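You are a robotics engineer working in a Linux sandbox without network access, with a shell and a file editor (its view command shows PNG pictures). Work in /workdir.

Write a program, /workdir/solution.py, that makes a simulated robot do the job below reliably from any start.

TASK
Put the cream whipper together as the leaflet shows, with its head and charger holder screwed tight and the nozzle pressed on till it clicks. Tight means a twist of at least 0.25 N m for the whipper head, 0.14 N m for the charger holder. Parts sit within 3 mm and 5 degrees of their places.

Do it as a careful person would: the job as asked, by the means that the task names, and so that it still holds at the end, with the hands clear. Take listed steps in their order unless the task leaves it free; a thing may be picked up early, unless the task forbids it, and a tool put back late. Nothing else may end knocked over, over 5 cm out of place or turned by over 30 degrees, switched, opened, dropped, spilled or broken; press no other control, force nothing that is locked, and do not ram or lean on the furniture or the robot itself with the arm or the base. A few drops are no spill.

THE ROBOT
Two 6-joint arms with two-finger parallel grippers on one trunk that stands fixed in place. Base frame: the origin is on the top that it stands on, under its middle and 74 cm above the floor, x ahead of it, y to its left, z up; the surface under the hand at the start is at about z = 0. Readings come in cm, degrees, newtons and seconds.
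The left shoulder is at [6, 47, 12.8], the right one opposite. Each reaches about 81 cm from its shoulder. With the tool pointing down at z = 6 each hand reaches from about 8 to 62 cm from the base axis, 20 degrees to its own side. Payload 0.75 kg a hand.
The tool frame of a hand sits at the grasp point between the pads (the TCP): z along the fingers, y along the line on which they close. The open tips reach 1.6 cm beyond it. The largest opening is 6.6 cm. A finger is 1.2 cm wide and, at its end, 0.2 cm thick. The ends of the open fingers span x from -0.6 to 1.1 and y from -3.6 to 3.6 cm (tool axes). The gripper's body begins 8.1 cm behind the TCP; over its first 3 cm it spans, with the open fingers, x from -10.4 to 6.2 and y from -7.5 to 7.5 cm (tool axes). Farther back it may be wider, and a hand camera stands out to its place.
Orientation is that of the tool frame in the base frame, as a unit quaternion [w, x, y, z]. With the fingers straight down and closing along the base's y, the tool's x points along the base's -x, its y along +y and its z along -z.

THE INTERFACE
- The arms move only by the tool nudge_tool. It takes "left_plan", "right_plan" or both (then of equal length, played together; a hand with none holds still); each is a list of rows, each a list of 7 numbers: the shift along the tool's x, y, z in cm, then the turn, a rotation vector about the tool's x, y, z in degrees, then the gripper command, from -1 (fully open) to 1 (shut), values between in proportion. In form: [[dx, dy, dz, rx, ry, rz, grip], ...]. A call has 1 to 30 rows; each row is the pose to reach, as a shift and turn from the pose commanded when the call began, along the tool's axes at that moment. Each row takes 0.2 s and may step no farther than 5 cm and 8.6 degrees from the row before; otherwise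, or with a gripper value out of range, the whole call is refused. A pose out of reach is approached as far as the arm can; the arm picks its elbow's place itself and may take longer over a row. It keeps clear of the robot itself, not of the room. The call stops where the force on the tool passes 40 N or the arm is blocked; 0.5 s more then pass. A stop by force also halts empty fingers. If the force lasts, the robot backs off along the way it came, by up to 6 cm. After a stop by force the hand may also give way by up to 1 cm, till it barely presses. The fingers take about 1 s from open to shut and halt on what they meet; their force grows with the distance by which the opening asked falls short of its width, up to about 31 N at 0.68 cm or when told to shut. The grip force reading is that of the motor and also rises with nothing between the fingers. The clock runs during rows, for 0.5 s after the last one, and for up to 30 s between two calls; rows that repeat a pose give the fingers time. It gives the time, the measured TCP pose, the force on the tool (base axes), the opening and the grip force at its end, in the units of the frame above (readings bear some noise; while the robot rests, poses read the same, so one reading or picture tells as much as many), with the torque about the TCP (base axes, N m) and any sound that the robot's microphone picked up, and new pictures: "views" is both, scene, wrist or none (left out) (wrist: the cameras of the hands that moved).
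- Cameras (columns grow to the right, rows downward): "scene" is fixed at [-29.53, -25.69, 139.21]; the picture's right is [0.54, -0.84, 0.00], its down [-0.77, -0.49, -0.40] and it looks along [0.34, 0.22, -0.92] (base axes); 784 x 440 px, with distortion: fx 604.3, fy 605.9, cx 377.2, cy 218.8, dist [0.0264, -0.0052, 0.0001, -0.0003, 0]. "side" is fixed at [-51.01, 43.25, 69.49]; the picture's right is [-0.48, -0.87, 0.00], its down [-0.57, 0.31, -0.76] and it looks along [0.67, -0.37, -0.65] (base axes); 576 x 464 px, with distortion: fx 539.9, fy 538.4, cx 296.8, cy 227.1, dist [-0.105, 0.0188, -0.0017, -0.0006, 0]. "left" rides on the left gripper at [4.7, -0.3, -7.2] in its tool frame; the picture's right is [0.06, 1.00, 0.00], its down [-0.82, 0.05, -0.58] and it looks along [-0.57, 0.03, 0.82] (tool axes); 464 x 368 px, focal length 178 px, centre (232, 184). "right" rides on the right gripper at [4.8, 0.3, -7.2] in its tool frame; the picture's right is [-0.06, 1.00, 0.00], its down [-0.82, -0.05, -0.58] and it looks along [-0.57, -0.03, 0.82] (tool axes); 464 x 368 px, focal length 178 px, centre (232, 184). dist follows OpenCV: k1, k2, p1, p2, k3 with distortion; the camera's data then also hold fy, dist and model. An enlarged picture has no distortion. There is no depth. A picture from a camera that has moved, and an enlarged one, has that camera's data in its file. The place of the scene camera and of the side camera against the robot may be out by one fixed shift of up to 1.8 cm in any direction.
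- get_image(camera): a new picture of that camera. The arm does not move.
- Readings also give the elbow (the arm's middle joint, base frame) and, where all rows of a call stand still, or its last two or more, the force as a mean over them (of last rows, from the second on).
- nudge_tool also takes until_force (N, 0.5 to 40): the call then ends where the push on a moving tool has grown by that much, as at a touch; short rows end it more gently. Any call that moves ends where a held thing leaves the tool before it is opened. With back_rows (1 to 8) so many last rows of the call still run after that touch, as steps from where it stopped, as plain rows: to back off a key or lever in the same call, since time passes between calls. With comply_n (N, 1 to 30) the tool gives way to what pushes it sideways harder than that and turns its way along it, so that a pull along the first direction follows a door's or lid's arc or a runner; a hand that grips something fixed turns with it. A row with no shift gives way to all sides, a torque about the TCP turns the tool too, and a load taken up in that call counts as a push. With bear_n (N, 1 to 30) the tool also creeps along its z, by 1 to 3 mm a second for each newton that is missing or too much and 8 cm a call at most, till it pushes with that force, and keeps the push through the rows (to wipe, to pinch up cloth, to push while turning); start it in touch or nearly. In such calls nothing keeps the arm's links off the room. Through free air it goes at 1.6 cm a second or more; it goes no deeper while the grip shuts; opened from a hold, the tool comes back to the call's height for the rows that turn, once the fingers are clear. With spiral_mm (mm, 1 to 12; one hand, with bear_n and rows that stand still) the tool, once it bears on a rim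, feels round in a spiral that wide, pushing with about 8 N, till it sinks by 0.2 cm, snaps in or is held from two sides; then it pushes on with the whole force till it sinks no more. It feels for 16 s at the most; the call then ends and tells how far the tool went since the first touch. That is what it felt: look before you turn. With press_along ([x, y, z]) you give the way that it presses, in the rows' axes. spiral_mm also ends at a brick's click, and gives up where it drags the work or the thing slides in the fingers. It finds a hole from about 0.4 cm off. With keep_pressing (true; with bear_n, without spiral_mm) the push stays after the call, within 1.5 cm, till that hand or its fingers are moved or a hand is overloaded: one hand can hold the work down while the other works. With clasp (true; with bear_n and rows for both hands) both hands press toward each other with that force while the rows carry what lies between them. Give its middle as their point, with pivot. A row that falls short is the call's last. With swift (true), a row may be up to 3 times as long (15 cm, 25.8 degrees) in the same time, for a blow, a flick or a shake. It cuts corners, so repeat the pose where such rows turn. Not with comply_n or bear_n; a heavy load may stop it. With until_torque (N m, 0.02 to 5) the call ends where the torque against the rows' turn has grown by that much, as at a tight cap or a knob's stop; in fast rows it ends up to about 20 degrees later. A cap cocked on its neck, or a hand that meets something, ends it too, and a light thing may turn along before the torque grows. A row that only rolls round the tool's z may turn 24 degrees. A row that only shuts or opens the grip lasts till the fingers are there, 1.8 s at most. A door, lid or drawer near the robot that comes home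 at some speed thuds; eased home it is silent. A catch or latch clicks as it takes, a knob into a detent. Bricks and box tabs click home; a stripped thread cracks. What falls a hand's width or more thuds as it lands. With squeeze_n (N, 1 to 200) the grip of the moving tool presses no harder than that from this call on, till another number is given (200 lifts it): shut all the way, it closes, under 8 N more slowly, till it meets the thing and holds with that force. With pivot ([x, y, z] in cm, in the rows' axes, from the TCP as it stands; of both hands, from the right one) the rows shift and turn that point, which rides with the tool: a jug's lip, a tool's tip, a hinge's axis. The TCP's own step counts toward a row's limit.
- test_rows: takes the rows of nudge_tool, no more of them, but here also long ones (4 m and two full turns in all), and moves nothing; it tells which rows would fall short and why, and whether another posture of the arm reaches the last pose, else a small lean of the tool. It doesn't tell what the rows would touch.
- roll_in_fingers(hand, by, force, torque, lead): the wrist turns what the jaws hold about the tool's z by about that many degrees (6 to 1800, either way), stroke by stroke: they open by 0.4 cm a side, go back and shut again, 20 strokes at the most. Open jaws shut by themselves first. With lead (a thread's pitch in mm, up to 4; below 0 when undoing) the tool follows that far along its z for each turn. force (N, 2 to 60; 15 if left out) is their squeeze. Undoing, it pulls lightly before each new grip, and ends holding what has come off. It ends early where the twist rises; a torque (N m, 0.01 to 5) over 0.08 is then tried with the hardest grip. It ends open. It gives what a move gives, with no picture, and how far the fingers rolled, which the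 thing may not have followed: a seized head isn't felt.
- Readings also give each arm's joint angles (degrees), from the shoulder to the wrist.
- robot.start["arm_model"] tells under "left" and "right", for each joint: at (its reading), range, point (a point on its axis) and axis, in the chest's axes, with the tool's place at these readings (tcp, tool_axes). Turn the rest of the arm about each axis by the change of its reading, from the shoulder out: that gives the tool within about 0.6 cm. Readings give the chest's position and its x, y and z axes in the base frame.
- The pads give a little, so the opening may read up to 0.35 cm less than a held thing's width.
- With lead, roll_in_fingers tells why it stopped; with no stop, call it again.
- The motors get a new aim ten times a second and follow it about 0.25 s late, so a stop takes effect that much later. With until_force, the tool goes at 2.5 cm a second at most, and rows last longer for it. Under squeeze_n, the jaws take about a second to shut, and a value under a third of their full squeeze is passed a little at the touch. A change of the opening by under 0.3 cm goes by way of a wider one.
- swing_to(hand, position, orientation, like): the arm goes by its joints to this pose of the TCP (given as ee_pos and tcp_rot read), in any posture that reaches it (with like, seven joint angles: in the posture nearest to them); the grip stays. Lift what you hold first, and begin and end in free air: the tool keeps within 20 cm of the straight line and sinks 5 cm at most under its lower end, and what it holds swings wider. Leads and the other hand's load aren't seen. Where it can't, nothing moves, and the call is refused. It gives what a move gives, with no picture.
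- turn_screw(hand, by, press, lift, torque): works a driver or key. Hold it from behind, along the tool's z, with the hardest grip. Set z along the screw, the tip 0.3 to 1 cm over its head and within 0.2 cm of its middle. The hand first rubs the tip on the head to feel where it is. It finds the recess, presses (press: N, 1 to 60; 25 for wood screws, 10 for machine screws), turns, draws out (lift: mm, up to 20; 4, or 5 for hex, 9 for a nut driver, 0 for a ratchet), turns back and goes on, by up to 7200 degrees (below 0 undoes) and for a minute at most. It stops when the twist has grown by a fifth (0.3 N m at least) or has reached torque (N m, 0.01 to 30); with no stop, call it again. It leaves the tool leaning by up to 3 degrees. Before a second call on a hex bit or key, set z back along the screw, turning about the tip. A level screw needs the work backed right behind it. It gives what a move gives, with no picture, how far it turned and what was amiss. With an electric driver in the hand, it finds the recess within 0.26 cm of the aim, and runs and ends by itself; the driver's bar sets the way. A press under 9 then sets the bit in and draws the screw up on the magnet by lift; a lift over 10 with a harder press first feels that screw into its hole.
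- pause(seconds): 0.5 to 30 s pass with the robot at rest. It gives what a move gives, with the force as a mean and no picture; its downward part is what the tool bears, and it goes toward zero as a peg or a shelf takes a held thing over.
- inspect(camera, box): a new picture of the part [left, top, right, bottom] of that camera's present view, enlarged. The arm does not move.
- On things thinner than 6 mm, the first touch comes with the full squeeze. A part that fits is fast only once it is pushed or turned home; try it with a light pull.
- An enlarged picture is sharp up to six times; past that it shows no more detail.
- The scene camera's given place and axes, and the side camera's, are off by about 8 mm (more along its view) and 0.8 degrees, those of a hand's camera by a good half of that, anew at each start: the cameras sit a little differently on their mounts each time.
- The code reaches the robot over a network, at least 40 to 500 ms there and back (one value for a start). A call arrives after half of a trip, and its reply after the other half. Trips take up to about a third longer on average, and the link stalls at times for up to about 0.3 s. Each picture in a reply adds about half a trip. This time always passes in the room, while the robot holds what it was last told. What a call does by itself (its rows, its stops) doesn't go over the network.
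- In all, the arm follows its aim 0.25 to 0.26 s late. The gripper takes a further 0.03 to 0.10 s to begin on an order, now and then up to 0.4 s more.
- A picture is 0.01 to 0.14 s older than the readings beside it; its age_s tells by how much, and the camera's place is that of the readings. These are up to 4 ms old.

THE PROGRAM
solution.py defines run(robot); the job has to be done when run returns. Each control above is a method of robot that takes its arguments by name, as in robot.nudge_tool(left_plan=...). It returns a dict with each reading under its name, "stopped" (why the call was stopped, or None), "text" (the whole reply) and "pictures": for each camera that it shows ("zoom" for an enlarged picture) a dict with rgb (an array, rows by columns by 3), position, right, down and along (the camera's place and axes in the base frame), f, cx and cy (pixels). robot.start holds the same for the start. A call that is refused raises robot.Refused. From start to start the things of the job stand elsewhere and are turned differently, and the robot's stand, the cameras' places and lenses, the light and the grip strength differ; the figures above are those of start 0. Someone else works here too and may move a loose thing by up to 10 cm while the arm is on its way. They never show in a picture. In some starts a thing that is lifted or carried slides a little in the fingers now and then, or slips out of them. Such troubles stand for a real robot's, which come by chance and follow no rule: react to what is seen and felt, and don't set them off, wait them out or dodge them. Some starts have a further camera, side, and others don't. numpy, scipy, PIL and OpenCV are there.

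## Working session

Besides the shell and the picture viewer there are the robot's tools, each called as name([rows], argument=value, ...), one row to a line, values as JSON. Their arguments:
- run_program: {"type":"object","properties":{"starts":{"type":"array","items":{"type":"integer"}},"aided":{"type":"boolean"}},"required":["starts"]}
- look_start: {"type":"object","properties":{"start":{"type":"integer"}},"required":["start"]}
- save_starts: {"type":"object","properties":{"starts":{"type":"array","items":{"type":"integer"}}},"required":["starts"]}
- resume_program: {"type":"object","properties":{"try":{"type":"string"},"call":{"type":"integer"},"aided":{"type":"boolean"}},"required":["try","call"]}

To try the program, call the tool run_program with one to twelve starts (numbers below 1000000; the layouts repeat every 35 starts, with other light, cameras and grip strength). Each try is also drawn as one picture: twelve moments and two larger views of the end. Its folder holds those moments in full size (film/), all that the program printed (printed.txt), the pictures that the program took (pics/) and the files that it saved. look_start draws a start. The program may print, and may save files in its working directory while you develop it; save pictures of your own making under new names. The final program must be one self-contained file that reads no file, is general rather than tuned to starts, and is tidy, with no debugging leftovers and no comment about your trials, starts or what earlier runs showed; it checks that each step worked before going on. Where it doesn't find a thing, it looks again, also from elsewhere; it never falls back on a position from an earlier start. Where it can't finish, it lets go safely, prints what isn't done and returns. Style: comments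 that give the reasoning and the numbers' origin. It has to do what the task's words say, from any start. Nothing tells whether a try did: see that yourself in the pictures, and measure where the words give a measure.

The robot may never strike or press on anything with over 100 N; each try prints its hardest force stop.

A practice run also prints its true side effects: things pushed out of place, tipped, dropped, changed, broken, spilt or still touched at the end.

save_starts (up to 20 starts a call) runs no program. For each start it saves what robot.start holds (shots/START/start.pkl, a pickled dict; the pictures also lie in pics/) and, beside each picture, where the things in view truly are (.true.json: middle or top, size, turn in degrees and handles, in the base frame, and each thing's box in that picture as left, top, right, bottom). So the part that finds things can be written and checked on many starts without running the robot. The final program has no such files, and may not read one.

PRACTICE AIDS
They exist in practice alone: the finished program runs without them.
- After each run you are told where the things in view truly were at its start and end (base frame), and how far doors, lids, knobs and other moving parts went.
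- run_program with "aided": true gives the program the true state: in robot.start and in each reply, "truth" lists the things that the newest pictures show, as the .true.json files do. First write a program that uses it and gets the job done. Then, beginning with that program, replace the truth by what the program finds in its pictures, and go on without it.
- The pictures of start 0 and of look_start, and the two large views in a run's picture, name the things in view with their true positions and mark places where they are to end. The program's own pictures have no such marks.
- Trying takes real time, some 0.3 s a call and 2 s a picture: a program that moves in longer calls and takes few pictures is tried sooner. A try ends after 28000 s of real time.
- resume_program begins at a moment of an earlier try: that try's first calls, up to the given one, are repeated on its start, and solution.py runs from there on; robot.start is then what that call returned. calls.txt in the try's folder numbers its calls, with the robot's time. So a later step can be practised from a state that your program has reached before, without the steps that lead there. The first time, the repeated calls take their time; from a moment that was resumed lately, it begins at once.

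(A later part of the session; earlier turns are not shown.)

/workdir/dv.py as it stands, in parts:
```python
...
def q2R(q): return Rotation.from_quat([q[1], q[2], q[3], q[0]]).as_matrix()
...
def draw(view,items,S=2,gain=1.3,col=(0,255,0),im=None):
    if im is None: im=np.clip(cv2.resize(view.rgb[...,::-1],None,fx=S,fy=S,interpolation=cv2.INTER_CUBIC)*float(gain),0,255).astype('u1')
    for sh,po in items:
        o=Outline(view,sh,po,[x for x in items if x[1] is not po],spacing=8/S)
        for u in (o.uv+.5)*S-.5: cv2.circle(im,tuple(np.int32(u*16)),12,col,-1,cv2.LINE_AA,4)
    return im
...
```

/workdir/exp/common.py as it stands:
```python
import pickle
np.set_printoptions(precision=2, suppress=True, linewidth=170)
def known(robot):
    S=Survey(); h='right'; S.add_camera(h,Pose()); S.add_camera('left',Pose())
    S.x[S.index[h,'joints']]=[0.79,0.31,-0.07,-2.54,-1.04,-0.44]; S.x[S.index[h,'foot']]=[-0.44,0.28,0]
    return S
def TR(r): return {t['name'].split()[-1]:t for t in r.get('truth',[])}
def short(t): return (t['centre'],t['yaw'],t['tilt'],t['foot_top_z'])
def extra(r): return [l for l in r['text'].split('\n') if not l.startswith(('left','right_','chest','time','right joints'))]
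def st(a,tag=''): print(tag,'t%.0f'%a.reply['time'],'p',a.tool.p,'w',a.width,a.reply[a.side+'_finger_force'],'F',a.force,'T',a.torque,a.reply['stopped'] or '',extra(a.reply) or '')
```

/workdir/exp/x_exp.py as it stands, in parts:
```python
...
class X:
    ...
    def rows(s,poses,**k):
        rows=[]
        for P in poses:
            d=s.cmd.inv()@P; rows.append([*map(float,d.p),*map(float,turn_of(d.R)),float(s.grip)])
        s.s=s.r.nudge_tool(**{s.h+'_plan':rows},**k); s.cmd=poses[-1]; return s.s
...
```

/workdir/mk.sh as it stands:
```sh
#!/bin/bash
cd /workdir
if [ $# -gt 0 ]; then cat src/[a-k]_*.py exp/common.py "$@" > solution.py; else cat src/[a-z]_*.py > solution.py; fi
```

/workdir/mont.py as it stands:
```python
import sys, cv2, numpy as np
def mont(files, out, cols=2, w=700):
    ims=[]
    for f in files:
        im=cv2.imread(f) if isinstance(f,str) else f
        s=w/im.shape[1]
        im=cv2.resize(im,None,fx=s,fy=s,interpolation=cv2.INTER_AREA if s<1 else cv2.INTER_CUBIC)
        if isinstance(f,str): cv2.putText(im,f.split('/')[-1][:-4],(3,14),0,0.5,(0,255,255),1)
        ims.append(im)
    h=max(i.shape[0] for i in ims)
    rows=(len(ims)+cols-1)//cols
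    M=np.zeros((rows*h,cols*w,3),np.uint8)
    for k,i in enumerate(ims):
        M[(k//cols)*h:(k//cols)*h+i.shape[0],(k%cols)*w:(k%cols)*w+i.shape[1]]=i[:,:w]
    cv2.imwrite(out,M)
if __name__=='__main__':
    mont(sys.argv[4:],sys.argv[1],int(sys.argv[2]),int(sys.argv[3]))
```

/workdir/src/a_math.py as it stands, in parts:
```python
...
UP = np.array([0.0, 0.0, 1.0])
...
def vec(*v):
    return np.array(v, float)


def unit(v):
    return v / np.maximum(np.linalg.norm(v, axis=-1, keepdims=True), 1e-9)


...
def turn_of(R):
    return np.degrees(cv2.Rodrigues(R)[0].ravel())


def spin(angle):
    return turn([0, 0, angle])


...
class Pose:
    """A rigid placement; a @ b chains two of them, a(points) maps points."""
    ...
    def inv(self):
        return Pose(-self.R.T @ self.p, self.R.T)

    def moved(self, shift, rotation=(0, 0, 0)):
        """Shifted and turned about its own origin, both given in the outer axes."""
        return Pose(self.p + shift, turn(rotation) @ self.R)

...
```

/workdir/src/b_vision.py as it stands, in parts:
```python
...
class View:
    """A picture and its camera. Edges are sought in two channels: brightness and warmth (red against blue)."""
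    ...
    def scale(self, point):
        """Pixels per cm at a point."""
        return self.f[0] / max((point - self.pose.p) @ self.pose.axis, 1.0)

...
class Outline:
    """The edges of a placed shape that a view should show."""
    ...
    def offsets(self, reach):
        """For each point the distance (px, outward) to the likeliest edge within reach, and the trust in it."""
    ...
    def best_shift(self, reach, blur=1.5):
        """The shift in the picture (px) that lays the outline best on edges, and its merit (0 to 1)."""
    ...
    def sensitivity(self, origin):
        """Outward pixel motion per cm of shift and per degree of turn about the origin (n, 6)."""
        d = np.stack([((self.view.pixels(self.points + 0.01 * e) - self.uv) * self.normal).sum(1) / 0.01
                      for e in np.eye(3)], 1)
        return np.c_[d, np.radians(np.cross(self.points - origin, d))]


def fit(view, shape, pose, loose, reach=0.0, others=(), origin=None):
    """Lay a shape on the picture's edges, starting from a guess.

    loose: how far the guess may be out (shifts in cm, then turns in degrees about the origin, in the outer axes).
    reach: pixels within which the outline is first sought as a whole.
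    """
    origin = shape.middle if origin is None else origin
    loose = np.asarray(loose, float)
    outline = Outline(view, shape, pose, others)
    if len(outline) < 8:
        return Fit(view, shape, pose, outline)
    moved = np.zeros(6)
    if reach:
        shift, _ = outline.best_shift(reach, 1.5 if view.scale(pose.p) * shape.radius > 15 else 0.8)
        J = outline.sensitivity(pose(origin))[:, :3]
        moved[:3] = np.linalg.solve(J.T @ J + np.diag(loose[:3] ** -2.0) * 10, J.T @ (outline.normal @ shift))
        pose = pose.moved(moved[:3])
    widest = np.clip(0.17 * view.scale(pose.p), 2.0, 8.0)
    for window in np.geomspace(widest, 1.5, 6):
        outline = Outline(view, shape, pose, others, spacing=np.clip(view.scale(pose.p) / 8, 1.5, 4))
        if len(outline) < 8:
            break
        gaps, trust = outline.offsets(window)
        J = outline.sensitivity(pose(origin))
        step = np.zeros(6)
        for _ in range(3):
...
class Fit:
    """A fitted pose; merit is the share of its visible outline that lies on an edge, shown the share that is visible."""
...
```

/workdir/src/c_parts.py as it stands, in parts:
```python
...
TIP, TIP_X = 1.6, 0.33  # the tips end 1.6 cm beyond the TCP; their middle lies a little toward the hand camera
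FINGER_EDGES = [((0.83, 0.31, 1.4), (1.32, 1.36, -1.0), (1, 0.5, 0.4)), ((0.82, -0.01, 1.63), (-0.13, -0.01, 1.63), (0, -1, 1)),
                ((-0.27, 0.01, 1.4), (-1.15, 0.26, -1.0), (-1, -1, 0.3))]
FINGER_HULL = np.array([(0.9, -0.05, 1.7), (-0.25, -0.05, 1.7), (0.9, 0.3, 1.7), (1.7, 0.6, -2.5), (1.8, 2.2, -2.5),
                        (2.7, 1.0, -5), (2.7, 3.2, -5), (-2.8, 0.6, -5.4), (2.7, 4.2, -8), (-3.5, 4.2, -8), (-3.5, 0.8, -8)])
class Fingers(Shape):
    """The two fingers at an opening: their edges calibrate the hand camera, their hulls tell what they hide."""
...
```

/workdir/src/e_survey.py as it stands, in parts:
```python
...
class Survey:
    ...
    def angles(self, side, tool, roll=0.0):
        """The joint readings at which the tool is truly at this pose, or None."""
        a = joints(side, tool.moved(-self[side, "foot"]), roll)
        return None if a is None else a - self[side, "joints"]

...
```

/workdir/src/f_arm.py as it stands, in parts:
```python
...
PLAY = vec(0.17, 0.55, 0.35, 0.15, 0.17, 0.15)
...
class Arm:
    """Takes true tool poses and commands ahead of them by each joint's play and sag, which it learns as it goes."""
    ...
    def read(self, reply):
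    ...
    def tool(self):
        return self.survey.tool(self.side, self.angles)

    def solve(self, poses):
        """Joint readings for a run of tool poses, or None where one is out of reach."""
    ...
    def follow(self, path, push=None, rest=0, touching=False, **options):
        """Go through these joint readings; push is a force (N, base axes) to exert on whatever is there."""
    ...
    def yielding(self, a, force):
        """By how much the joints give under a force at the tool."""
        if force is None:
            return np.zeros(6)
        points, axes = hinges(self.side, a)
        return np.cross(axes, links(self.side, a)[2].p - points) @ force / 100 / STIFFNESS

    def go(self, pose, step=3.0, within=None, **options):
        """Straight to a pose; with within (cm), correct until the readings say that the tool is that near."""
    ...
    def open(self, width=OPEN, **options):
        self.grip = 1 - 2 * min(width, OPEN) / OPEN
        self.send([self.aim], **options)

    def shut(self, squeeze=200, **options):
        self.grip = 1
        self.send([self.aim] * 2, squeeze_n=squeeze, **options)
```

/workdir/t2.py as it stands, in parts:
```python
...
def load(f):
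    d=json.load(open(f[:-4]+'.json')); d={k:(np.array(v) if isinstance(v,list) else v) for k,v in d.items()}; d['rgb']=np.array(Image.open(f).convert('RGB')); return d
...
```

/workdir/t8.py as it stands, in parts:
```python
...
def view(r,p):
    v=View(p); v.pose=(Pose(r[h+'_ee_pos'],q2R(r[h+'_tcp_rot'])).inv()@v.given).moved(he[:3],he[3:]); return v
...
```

View /workdir/v/a.png

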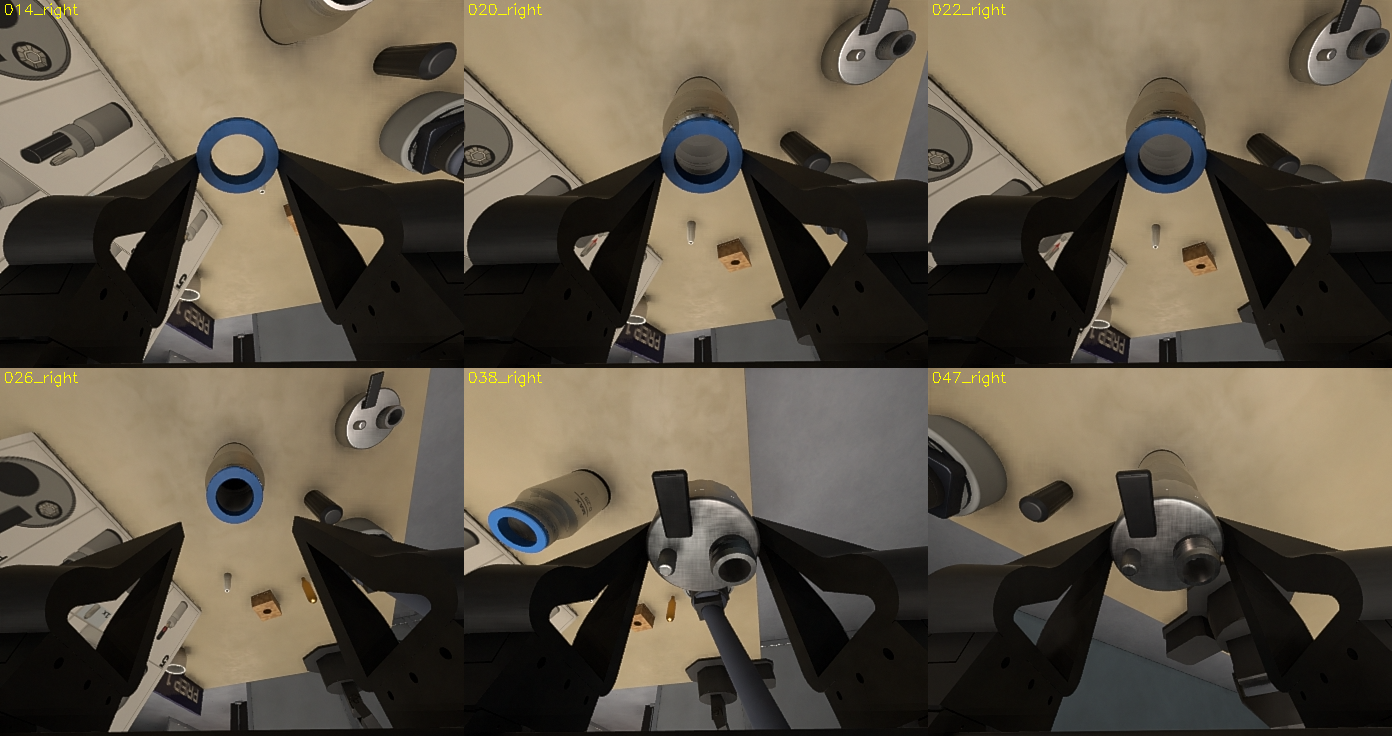

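```bash
cd /workdir; cat > exp/m3.py <<'EOF'
def run(robot):
    S=known(robot); a=Arm(robot,'right',S); log=[]; a.grip=1
    a.sag=vec(-0.02,-0.62,-0.29,0.7,0.05,-0.26); a.aim=a.angles+a.sag+a.yielding(a.angles,-4*UP)+PLAY*[0,1,1,0,-1,0]*0
    def look(tag,*names):
        r=robot.get_image(camera='right'); log.append((tag,r,a.angles.copy())); t=TR(r)
        print('   ',[(n,short(t[n])) for n in names if n in t]); return t
    P0=a.tool; hold=vec(0.06,-0.03,2.12); C=P0(hold); st(a,'s')
    for k in range(1,11):
        z=a.tool.p[2]-P0.p[2]
        path=[Pose(C+z*UP,spin(-d)@P0.R)@Pose(-hold) for d in (30*k-22.5,30*k-15,30*k-7.5,30*k)]
        a.follow(a.solve(path),push=-8*UP); st(a,'%d %.1f'%(30*k,a.angles[5]))
        if k%2==0: look('','head','bottle')
    pickle.dump(log,open('log.pkl','wb'))
EOF
./mk.sh exp/m3.py
```

```text
(no output)
```

resume_program(try="009_start6", call=45, aided=true)

```text
start 6: the program ran to its end; ended at 65 s after 15 calls; force stops 0; side effects: whipper head is still touched; picture: runs/010_start6/film.png
truly, at the start (base frame, cm): whipper bottle middle [14.6, -20.1, 6.7], turned -94.0 degrees; whipper gasket middle [23.6, -13.4, 0.6], turned 18.0 degrees; gas charger middle [9.3, 6.2, 3.3], turned -153.0 degrees; whipper head middle [-2.4, -19.5, 2.2], turned 170.0 degrees; charger holder middle [4.7, -10.9, 3.6], turned -18.0 degrees; whipper nozzle middle [24.1, -1.0, 2.2], turned -99.0 degrees; espresso cup middle [51.0, 21.0, 2.8], turned -90.0 degrees
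truly, at the end (base frame, cm): whipper bottle middle [14.6, -20.1, 6.7], turned -97.0 degrees; whipper gasket middle [14.7, -20.2, 13.4], turned 14.0 degrees; gas charger middle [9.3, 6.2, 3.3], turned -153.0 degrees; whipper head middle [14.3, -19.5, 14.8], turned 24.0 degrees; charger holder middle [4.7, -10.9, 3.6], turned -18.0 degrees; whipper nozzle middle [24.1, -1.0, 2.2], turned -99.0 degrees; leaflet middle [45.6, -13.0, 13.3], turned -87.0 degrees; charger block middle [19.0, 10.0, 1.6], turned -84.0 degrees; espresso cup middle [51.0, 21.0, 2.8], turned -90.0 degrees
s t50 p [ 14.59 -20.08  15.09] w 5.75 30.8 F [ 0.  -0.3 11.5] T [-0.28 -0.11  0.01]  
30 -121.0 t51 p [ 14.62 -20.04  14.94] w 5.75 31.1 F [-4.4 -6.7 14.9] T [ 0.16 -0.05  0.06]  
60 -89.9 t52 p [ 14.6  -20.05  14.76] w 5.75 31.1 F [-2.8 -8.  13.7] T [ 0.13 -0.06  0.07]  
    [('head', ([15.2, -20.3, 14.9], -107.0, 0, [12.7, 17.2])), ('bottle', ([14.6, -20.1, 6.7], -95.0, 0, [0.0, 13.4]))]
90 -60.1 t54 p [ 14.57 -20.03  14.53] w 5.75 31.1 F [-2.5 -6.4 14.1] T [ 0.07 -0.22  0.09]  
120 -30.5 t56 p [ 14.58 -19.98  14.27] w 5.75 30.6 F [-3.  -5.3 13.6] T [-0.01 -0.19  0.1 ]  
    [('head', ([14.8, -20.7, 14.9], -165.0, 0, [12.7, 17.1])), ('bottle', ([14.6, -20.1, 6.7], -95.0, 0, [0.0, 13.4]))]
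150 -0.9 t57 p [ 14.59 -19.96  14.  ] w 5.74 30.8 F [-3.5 -6.1 15.8] T [-0.1  -0.15  0.11]  
180 28.8 t59 p [ 14.64 -19.95  13.88] w 5.72 30.2 F [-1.2  0.3 15.4] T [-0.28 -0.11  0.08]  
    [('head', ([14.2, -20.6, 14.9], 137.0, 0, [12.6, 17.1])), ('bottle', ([14.6, -20.1, 6.7], -96.0, 0, [0.0, 13.4]))]
210 58.6 t60 p [ 14.7 -20.   13.5] w 5.65 28.3 F [ 0.7  3.3 10.4] T [-0.36 -0.02  0.12]  
240 88.5 t62 p [ 14.69 -20.06  13.44] w 5.65 28.2 F [-0.4  2.1 15.7] T [-0.27  0.11  0.09]  
    [('head', ([14.0, -20.0, 14.8], 83.0, 0, [12.6, 17.0])), ('bottle', ([14.6, -20.1, 6.7], -96.0, 0, [0.0, 13.4]))]
270 118.5 t63 p [ 14.63 -20.16  12.94] w 5.41 30.8 F [1.7 7.1 9.1] T [-0.42  0.22  0.09]  
300 148.5 t65 p [ 14.6  -20.16  12.79] w 5.38 29.3 F [ 0.3  1.1 12.4] T [-0.13  0.15  0.06]  
    [('head', ([14.3, -19.5, 14.8], 24.0, 0, [12.6, 17.0])), ('bottle', ([14.6, -20.1, 6.7], -97.0, 0, [0.0, 13.4]))]
```

```bash
cd /workdir; cat > exp/m3.py <<'EOF'
def run(robot):
    S=known(robot); a=Arm(robot,'right',S); log=[]; a.grip=1
    a.sag=vec(-0.02,-0.62,-0.29,0.7,0.05,-0.26); a.aim=a.angles+a.sag+a.yielding(a.angles,-4*UP)
    def look(tag,*names):
        r=robot.get_image(camera='right'); log.append((tag,r,a.angles.copy())); t=TR(r)
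        print('   ',[(n,short(t[n])) for n in names if n in t]); return t
    P0=a.tool; hold=vec(0.06,-0.03,2.12); C=P0(hold); st(a,'s')
    def pose(d,z): return Pose(C+z*UP,spin(-d)@P0.R)@Pose(-hold)
    d=0; total=0
    for stroke in range(4):
        while d<300:
            path=[pose(d+e,-(total+e)/360*.3) for e in np.arange(1,9)*7.5]; d+=60; total+=60
            a.follow(a.solve(path),push=-2*UP); print(total,'z %.2f'%a.tool.p[2],a.width,'Fz',a.force[2],'Tz',a.torque[2],'lag %.2f'%(a.aim-a.angles)[5],extra(a.reply) or '')
            if total>=300: look('','head','bottle')
        a.open(); z=-total/360*.3; a.go(pose(d,z+4.5)); a.go(pose(d-90,z+4.5)); d-=180; a.go(pose(d,z+4.5)); a.go(pose(d,z+2.6),within=.1); a.go(pose(d,z),step=.8); a.shut()
    pickle.dump(log,open('log.pkl','wb'))
EOF
./mk.sh exp/m3.py
```

```text
(no output)
```

resume_program(try="009_start6", call=45, aided=true)

```text
start 6: the program ran to its end; ended at 133 s after 52 calls; force stops 0; side effects: whipper head is still touched; picture: runs/011_start6/film.png
truly, at the start (base frame, cm): whipper bottle middle [14.6, -20.1, 6.7], turned -94.0 degrees; whipper gasket middle [23.6, -13.4, 0.6], turned 18.0 degrees; gas charger middle [9.3, 6.2, 3.3], turned -153.0 degrees; whipper head middle [-2.4, -19.5, 2.2], turned 170.0 degrees; charger holder middle [4.7, -10.9, 3.6], turned -18.0 degrees; whipper nozzle middle [24.1, -1.0, 2.2], turned -99.0 degrees; espresso cup middle [51.0, 21.0, 2.8], turned -90.0 degrees
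truly, at the end (base frame, cm): whipper bottle middle [14.7, -19.9, 6.7], turned 114.0 degrees; gas charger middle [9.3, 6.2, 3.3], turned -153.0 degrees; whipper head middle [14.8, -20.5, 14.4], turned -166.0 degrees; charger holder middle [4.7, -10.9, 3.6], turned -18.0 degrees; whipper nozzle middle [24.1, -1.0, 2.2], turned -99.0 degrees; leaflet middle [45.6, -13.0, 13.3], turned -87.0 degrees; charger block middle [19.0, 10.0, 1.6], turned -84.0 degrees; espresso cup middle [51.0, 21.0, 2.8], turned -90.0 degrees
s t50 p [ 14.59 -20.08  15.09] w 5.75 30.8 F [ 0.  -0.3 11.5] T [-0.28 -0.11  0.01]  
60 z 15.01 5.75 Fz 11.8 Tz 0.05 lag 0.38 
120 z 14.97 5.75 Fz 8.8 Tz 0.11 lag 0.49 
180 z 14.90 5.75 Fz 9.8 Tz 0.06 lag 0.22 
240 z 14.84 5.75 Fz 7.5 Tz 0.12 lag 0.51 
300 z 14.76 5.75 Fz 7.1 Tz 0.05 lag -0.04 
    [('head', ([14.6, -19.4, 14.8], 12.0, 0, [12.6, 17.0])), ('bottle', ([14.7, -20.0, 6.7], -102.0, 0, [0.0, 13.4]))]
360 z 14.61 5.74 Fz 4.2 Tz 0.1 lag 0.09 
    [('head', ([15.1, -19.5, 14.7], -48.0, 0, [12.5, 17.0])), ('bottle', ([14.6, -20.0, 6.7], -111.0, 0, [0.0, 13.4]))]
420 z 14.59 5.74 Fz -0.8 Tz 0.05 lag 0.05 
    [('head', ([15.5, -20.4, 14.7], -108.0, 0, [12.5, 16.9])), ('bottle', ([14.9, -20.2, 6.7], -144.0, 0, [0.0, 13.4]))]
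480 z 14.54 5.74 Fz 0.6 Tz 0.06 lag 0.44 
    [('head', ([14.9, -21.0, 14.7], -167.0, 0, [12.5, 16.9])), ('bottle', ([14.8, -20.4, 6.7], -164.0, 0, [0.0, 13.4]))]
540 z 14.58 5.72 Fz 3.2 Tz 0.08 lag 0.45 
    [('head', ([14.1, -20.7, 14.7], 133.0, 1, [12.4, 16.9])), ('bottle', ([14.5, -20.4, 6.7], -171.0, 1, [0.0, 13.5]))]
600 z 14.53 5.72 Fz 2.5 Tz 0.03 lag 0.45 
    [('head', ([13.8, -19.8, 14.6], 73.0, 1, [12.4, 16.9])), ('bottle', ([14.3, -19.9, 6.7], 173.0, 1, [0.0, 13.5]))]
660 z 14.48 5.72 Fz 3.4 Tz 0.03 lag 0.22 
    [('head', ([14.7, -19.3, 14.6], 13.0, 0, [12.3, 16.8])), ('bottle', ([14.9, -20.0, 6.7], 153.0, 0, [0.0, 13.5]))]
720 z 14.35 5.75 Fz 2.0 Tz 0.04 lag 0.20 
    [('head', ([15.1, -19.5, 14.6], -47.0, 1, [12.3, 16.9])), ('bottle', ([14.6, -20.1, 6.8], 139.0, 1, [0.0, 13.6]))]
780 z 14.30 5.75 Fz -0.8 Tz 0.06 lag 0.56 
    [('head', ([15.3, -20.2, 14.5], -106.0, 1, [12.2, 16.8])), ('bottle', ([14.5, -20.0, 6.8], 131.0, 1, [0.0, 13.6]))]
840 z 14.28 5.75 Fz 0.4 Tz 0.02 lag 0.26 
    [('head', ([15.0, -20.9, 14.5], -166.0, 2, [12.2, 16.8])), ('bottle', ([14.8, -20.1, 6.8], 114.0, 2, [0.0, 13.6]))]
```

```bash
cd /workdir
cat > t12.py <<'EOF'
from dv import *
h='right'
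L=pickle.load(open('runs/005_start6/log.pkl','rb')); st=L[0][1]
def rd(r): return Pose(r[h+'_ee_pos'],q2R(r[h+'_tcp_rot']))
mount=(rd(st).inv()@View(st['pictures'][h]).given); m2=mount.moved([0.39,-0.3,-0.8],[0.05,0.3,0])
ims=[]
for k in (1,3,7):
    r=L[k][1]; w=r[h+'_gripper_width']
    for p,S in ((r['pictures'][h],2),(L[k+1][1]['pictures']['zoom'],2)):
        v=View(p,m2); ims.append(draw(v,[(Fingers(w,True),Pose())],S,2.0))
mont(ims,'v/a.png',2,700)
EOF
python3 t12.py
```

```text
(no output)
```

View /workdir/v/a.png

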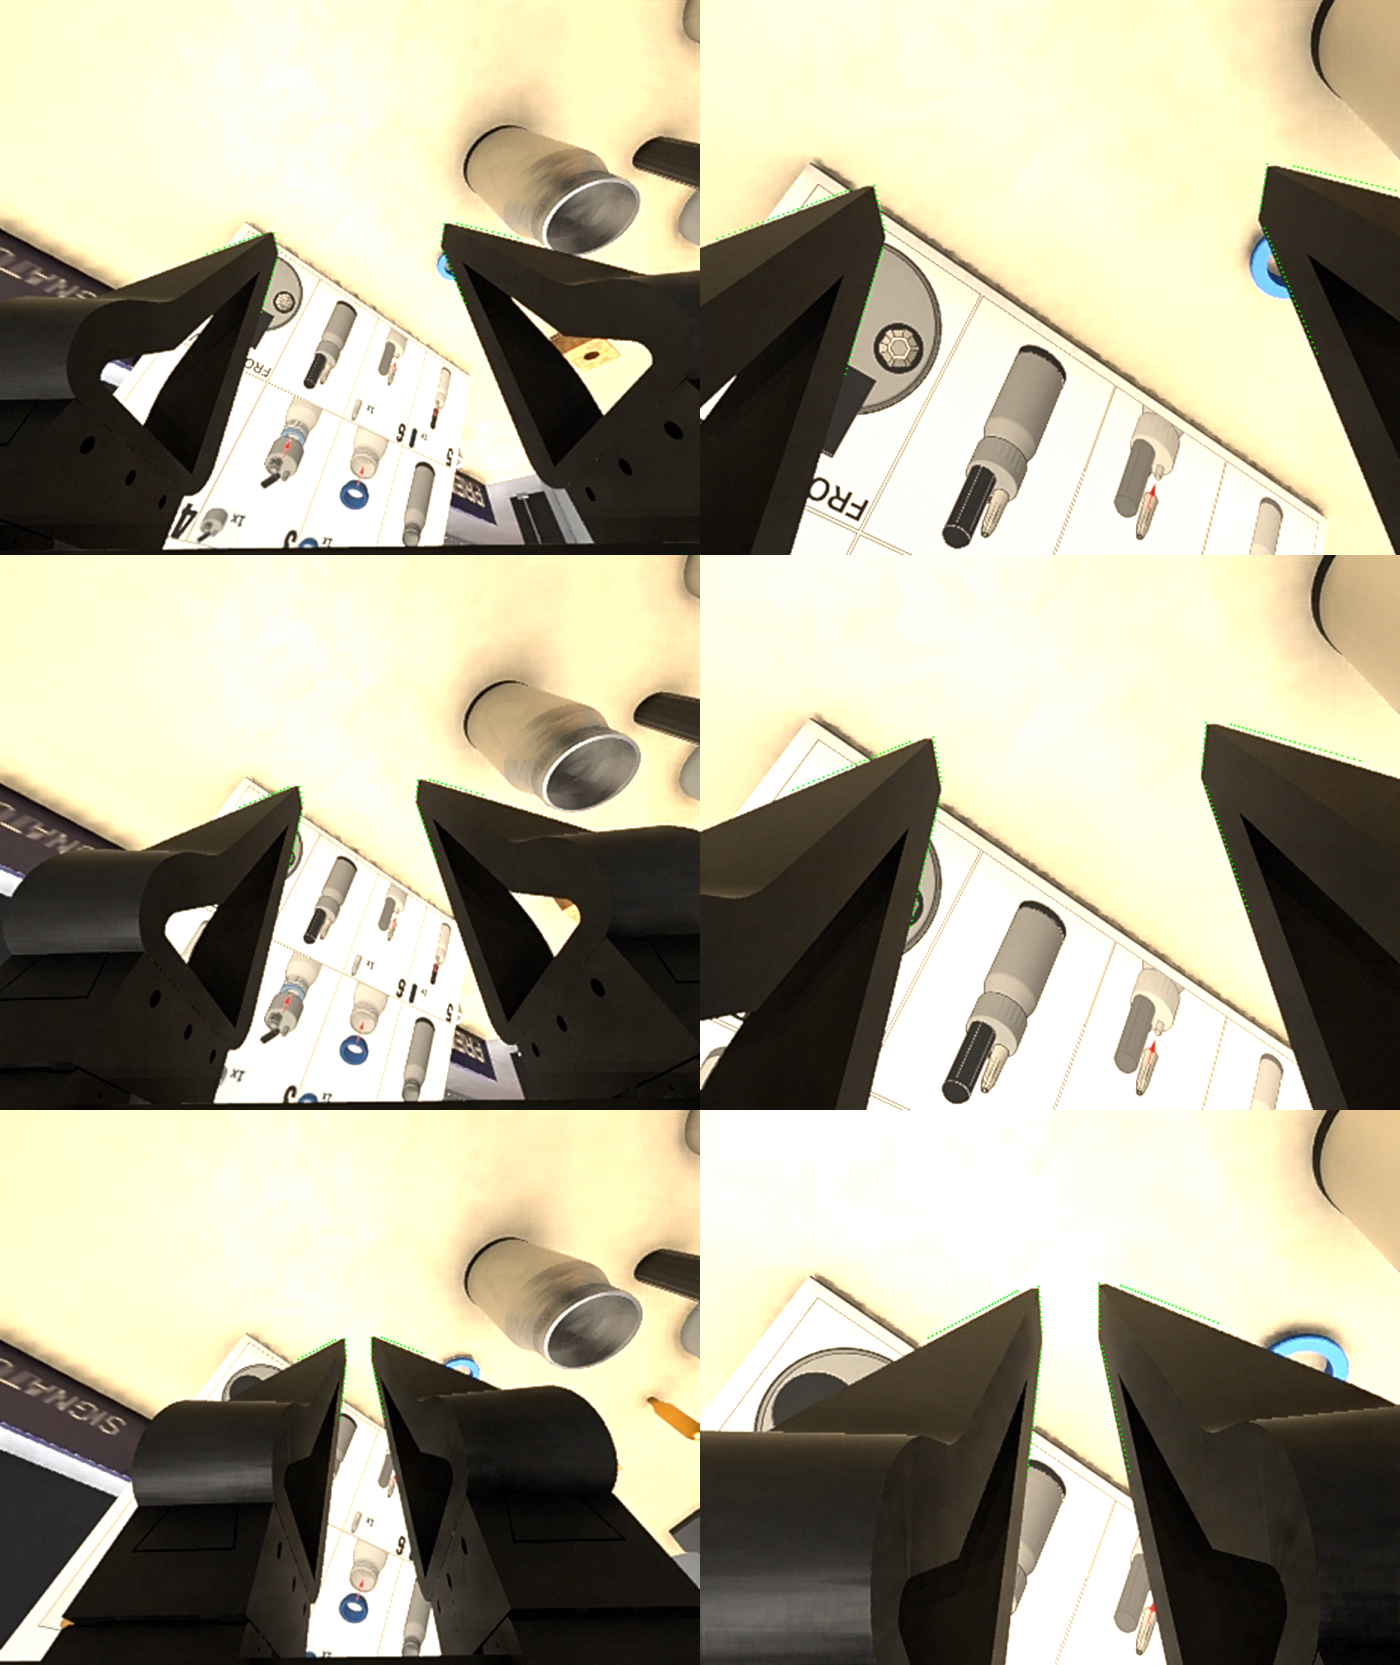

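```bash
cd /workdir; cat > t13.py <<'EOF'
from dv import *
h='right'
L=pickle.load(open('runs/005_start6/log.pkl','rb')); st=L[0][1]
def rd(r): return Pose(r[h+'_ee_pos'],q2R(r[h+'_tcp_rot']))
mount=(rd(st).inv()@View(st['pictures'][h]).given); m2=mount.moved([0.39,-0.3,-0.8],[0.05,0.3,0])
V=[]
for k in (1,3,5,7):
    r=L[k][1]; w=r[h+'_gripper_width']
    V+=[(View(r['pictures'][h],m2),w),(View(L[k+1][1]['pictures']['zoom'],m2),w)]
E=[[vec(0.83,0.25,1.4),vec(1.28,1.2,-.8),(1,.5,.4)],[vec(0.82,-0.01,1.63),vec(-0.05,-0.01,1.63),(0,-1,1)],[vec(-0.27,0.01,1.4),vec(-1.15-.37*2,0.26+.1*2,-3.0),(-1,-1,.3)]]
for it,reach in enumerate((4,3,2,1.5,1.5)):
  for n in range(3):
    a,b,out=E[n]; rows=[];rhs=[]
    for v,w in V:
        FINGER_EDGES[:]=[(a,b,out)]; o=Outline(v,Fingers(w,True),Pose(),spacing=2); g,t=o.offsets(reach); J=o.sensitivity(vec(0,0,0))[:,:3]
        sgn=np.where(o.number==50,-1,1); loc=o.local*np.c_[sgn*0+1,sgn,sgn*0+1]-(0,w/2,0); f=((loc-a)@(b-a))/((b-a)@(b-a)); J=J*np.c_[sgn*0+1,sgn,sgn*0+1]
        ww=np.sqrt(t/(1+(g/1)**2)); rows.append(np.c_[J*(1-f)[:,None],J*f[:,None]]*ww[:,None]); rhs.append(g*ww)
    A=np.concatenate(rows); y=np.concatenate(rhs); d=np.linalg.solve(A.T@A+np.eye(6)*300,A.T@y); E[n][0]=a+d[:3]; E[n][1]=b+d[3:]
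    if it==4: print(np.round(E[n][0],3).tolist(),np.round(E[n][1],3).tolist(),np.std(y-A@d))
FINGER_EDGES[:]=E
mont([draw(v,[(Fingers(w,True),Pose())],2,2.0) for v,w in V[:2]+V[6:]],'v/a.png',2,700)
EOF
python3 t13.py
```

```text
[0.792, 0.243, 1.389] [1.267, 1.152, -0.823] 0.39880234328404457
[0.82, -0.012, 1.579] [-0.05, -0.006, 1.586] 0.36068818625405963
[-0.263, 0.002, 1.396] [-2.039, 0.497, -2.939] 0.5937485921274723
```

View /workdir/v/a.png

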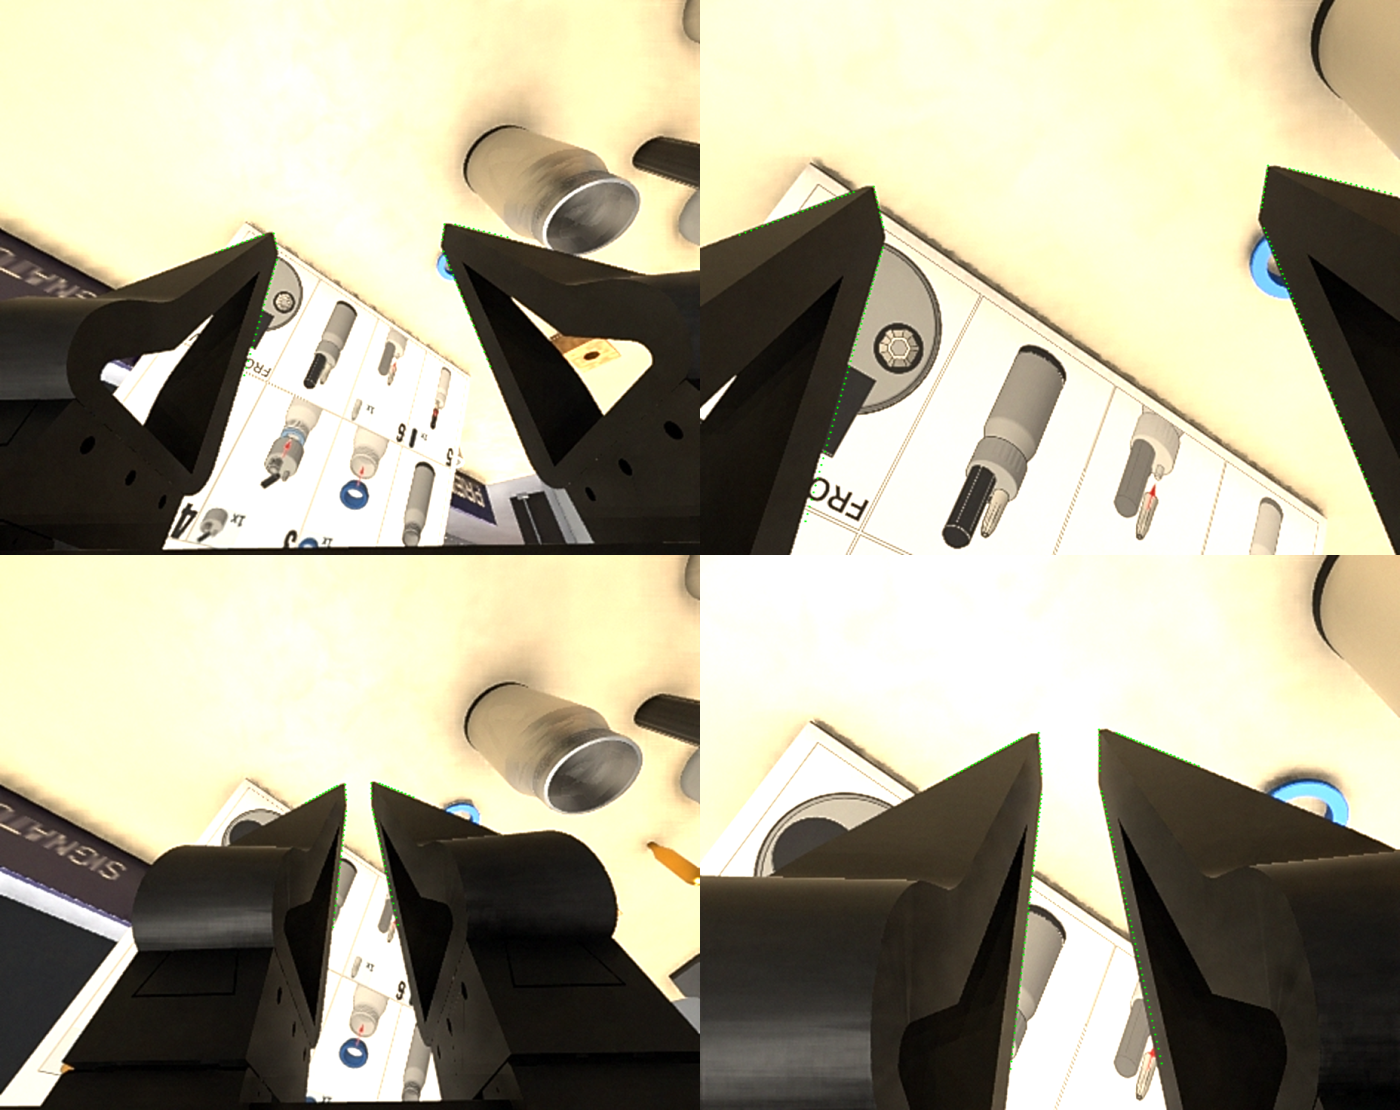

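```bash
cd /workdir; python3 - <<'EOF'
s=open('src/c_parts.py').read()
a=s.index('FINGER_EDGES ='); b=s.index('FINGER_HULL')
s=s[:a]+'''FINGER_EDGES = [((0.79, 0.243, 1.39), (1.267, 1.152, -0.82), (1, 0.5, 0.4)), ((0.82, -0.01, 1.58), (-0.05, -0.01, 1.585), (0, -1, 1)),
                ((-0.263, 0.0, 1.4), (-2.04, 0.497, -2.94), (-1, -1, 0.3))]
'''+s[b:]
open('src/c_parts.py','w').write(s)
s=open('src/b_vision.py').read()
a=s.index('def fit('); b=s.index('    widest = np.clip')
s=s[:a]+'''def fit(view, shape, pose, loose, reach=0.0, others=(), origin=None, depths=(0,)):
    """Lay a shape on the picture's edges, starting from a guess.

    loose: how far the guess may be out (shifts in cm, then turns in degrees about the origin, in the outer axes).
    reach: pixels within which the outline is first sought as a whole, at each of the depths (cm farther away).
    """
    origin = shape.middle if origin is None else origin
    loose = np.asarray(loose, float)
    outline = Outline(view, shape, pose, others)
    if len(outline) < 8:
        return Fit(view, shape, pose, outline)
    moved, best = np.zeros(6), -1
    for depth in depths if reach else ():
        away = depth * unit(pose(origin) - view.pose.p)
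        outline = Outline(view, shape, pose.moved(away), others)
        shift, merit = outline.best_shift(reach, 1.5 if view.scale(pose.p) * shape.radius > 15 else 0.8)
        if merit > best:
            J = outline.sensitivity(pose(origin))[:, :3]
            across = np.linalg.solve(J.T @ J + np.diag(loose[:3] ** -2.0) * 10, J.T @ (outline.normal @ shift))
            moved[:3], best = away + across, merit
    pose = pose.moved(moved[:3])
'''+s[b:]
open('src/b_vision.py','w').write(s)
EOF
cat > t14.py <<'EOF'
from dv import *
def fing(pic,r,h):
    rd=Pose(r[h+'_ee_pos'],q2R(r[h+'_tcp_rot'])); v=View(pic); v.pose=rd.inv()@v.given
    t0=time.time(); f=fit(v,Fingers(r[h+'_gripper_width'],True),Pose(),[.6]*3+[.4]*3,1.3*v.scale(vec(0,0,1)),depths=np.arange(-1.5,1.6,.3))
    c=f.pose.inv()@v.pose
    return v,f,c.p-v.pose.p,turn_of(f.pose.R),time.time()-t0
L=pickle.load(open('runs/005_start6/log.pkl','rb'))
for k in (0,1,3,5,7):
    r=L[k][1]
    for p in [r['pictures']['right']]+([L[k+1][1]['pictures']['zoom']] if k else []):
        v,f,d,w,t=fing(p,r,'right'); print(k,'%.2f'%f.merit,d,w,f.pose(vec(0,0,1)),'%.1f'%t)
ims=[]
for s in range(20):
    r=pickle.load(open(f'shots/{s}/start.pkl','rb')); txt=''
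    for h in ('left','right'):
        v,f,d,w,t=fing(r['pictures'][h],r,h); txt+=' | %.2f %s %s'%(f.merit,d,w); ims.append(draw(v,[(f.shape,f.pose)],2,2.0)[200:500,200:730])
    print(s,txt)
mont(ims,'v/a.png',5,380)
EOF
python3 t14.py
```

```text
0 0.86 [ 0.32 -0.27 -0.71] [-0.21 -0.6   0.12] [-0.42  0.29  1.66] 0.2
1 0.90 [ 0.28 -0.29 -0.76] [-0.07 -0.5   0.18] [-0.36  0.28  1.71] 0.2
1 0.90 [ 0.26 -0.28 -0.87] [-0.07 -0.75  0.15] [-0.38  0.28  1.8 ] 1.3
3 0.94 [ 0.28 -0.26 -0.67] [-0.14 -0.29  0.08] [-0.33  0.28  1.65] 0.1
3 0.94 [ 0.28 -0.26 -0.81] [-0.13 -0.43  0.07] [-0.35  0.27  1.78] 1.4
5 0.95 [ 0.27 -0.23 -0.58] [-0.17 -0.11 -0.08] [-0.29  0.27  1.57] 0.1
5 0.96 [ 0.32 -0.21 -0.75] [-0.27 -0.14 -0.18] [-0.34  0.27  1.74] 1.4
7 0.94 [ 0.36 -0.28 -0.76] [-0.09  0.01  0.05] [-0.36  0.29  1.76] 0.1
7 0.93 [ 0.56 -0.26 -1.27] [-0.13  0.07  0.01] [-0.55  0.28  2.28] 1.5
0  | 0.86 [-0.54 -0.65  0.76] [ 0.3  -1.   -0.18] | 0.78 [-0.35 -0.51  0.14] [ 0.15 -0.77  0.02]
1  | 0.96 [ 0.08  0.02 -0.57] [ 0.04 -0.52  0.09] | 0.96 [ 0.03  0.23 -0.27] [-0.23 -0.56  0.04]
2  | 0.98 [-0.44 -0.52 -0.4 ] [ 0.51 -0.5  -0.2 ] | 0.96 [-0.74 -0.29  0.37] [-0.33 -0.41  0.01]
3  | 0.91 [ 1.17 -0.23 -1.51] [-0.1   0.02  0.72] | 0.86 [-0.43 -0.09  0.31] [-0.54 -0.44  0.33]
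4  | 0.96 [-0.23  0.09  0.02] [ 0.19 -0.43  0.1 ] | 0.97 [ 0.14 -0.34 -0.11] [-0.02 -0.65  0.09]
5  | 0.89 [ 0.11  0.41 -0.31] [ 0.24 -0.21  0.28] | 0.96 [ 0.61  0.53 -0.64] [ 0.08 -0.5   0.04]
6  | 0.87 [-0.16 -0.08  0.16] [-0.19 -0.49  0.33] | 0.86 [ 0.32 -0.27 -0.71] [-0.21 -0.6   0.12]
7  | 0.95 [ 0.34 -0.21 -0.42] [0.14 0.02 0.18] | 0.97 [ 0.6  -0.04 -0.75] [ 0.21  0.09 -0.7 ]
8  | 0.83 [-0.25  0.07 -0.02] [-0.15 -0.66  0.38] | 0.86 [-0.41 -0.23  0.39] [-0.05 -0.49 -0.44]
9  | 0.97 [ 0.16 -0.2  -0.36] [ 0.24 -0.58 -0.05] | 0.94 [-0.32 -0.42 -0.02] [ 0.09 -0.29  0.02]
10  | 0.89 [-0.06 -0.51  0.02] [ 0.42 -0.57 -0.  ] | 0.90 [-0.32  0.17  0.29] [ 0.04 -0.61 -0.56]
11  | 0.90 [-0.37 -0.25 -0.22] [ 0.24 -0.26  0.41] | 0.91 [-0.28 -0.1   0.26] [-0.14 -0.22 -0.28]
12  | 0.95 [-0.3  -0.08  0.25] [ 0.3  -0.45 -0.09] | 0.95 [-1.    0.14  0.68] [-0.2 -0.3 -0.3]
13  | 0.96 [ 0.09 -0.18  0.15] [ 0.14 -0.12 -0.  ] | 0.96 [-0.66 -0.17  1.26] [ 0.02 -0.54 -0.27]
14  | 0.96 [-0.02 -0.08  0.39] [ 0.6  -0.6   0.01] | 0.97 [-0.13  0.5   0.22] [-0.44 -0.59 -0.12]
15  | 0.88 [-0.35  0.3   0.6 ] [ 0.02 -0.4   0.15] | 0.81 [-0.32  0.28  0.16] [-0.32 -0.68 -0.27]
16  | 0.96 [-0.67 -0.33  0.87] [-0.1  -0.11  0.31] | 0.96 [-0.54 -0.31  0.26] [-0.15 -0.61 -0.37]
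17  | 0.82 [ 0.5  -0.11 -0.59] [ 0.49 -0.72  0.22] | 0.94 [ 0.3   0.16 -0.23] [-0.27 -0.25 -0.05]
18  | 0.96 [-0.42  0.05  0.13] [ 0.1  -0.52  0.07] | 0.96 [ 0.33 -0.1  -0.27] [-0.08 -0.7   0.38]
19  | 0.97 [ 0.35  0.09 -0.24] [-0.07 -0.48  0.41] | 0.97 [-0.36 -0.23  0.14] [ 0.06 -0.36 -0.3 ]
```

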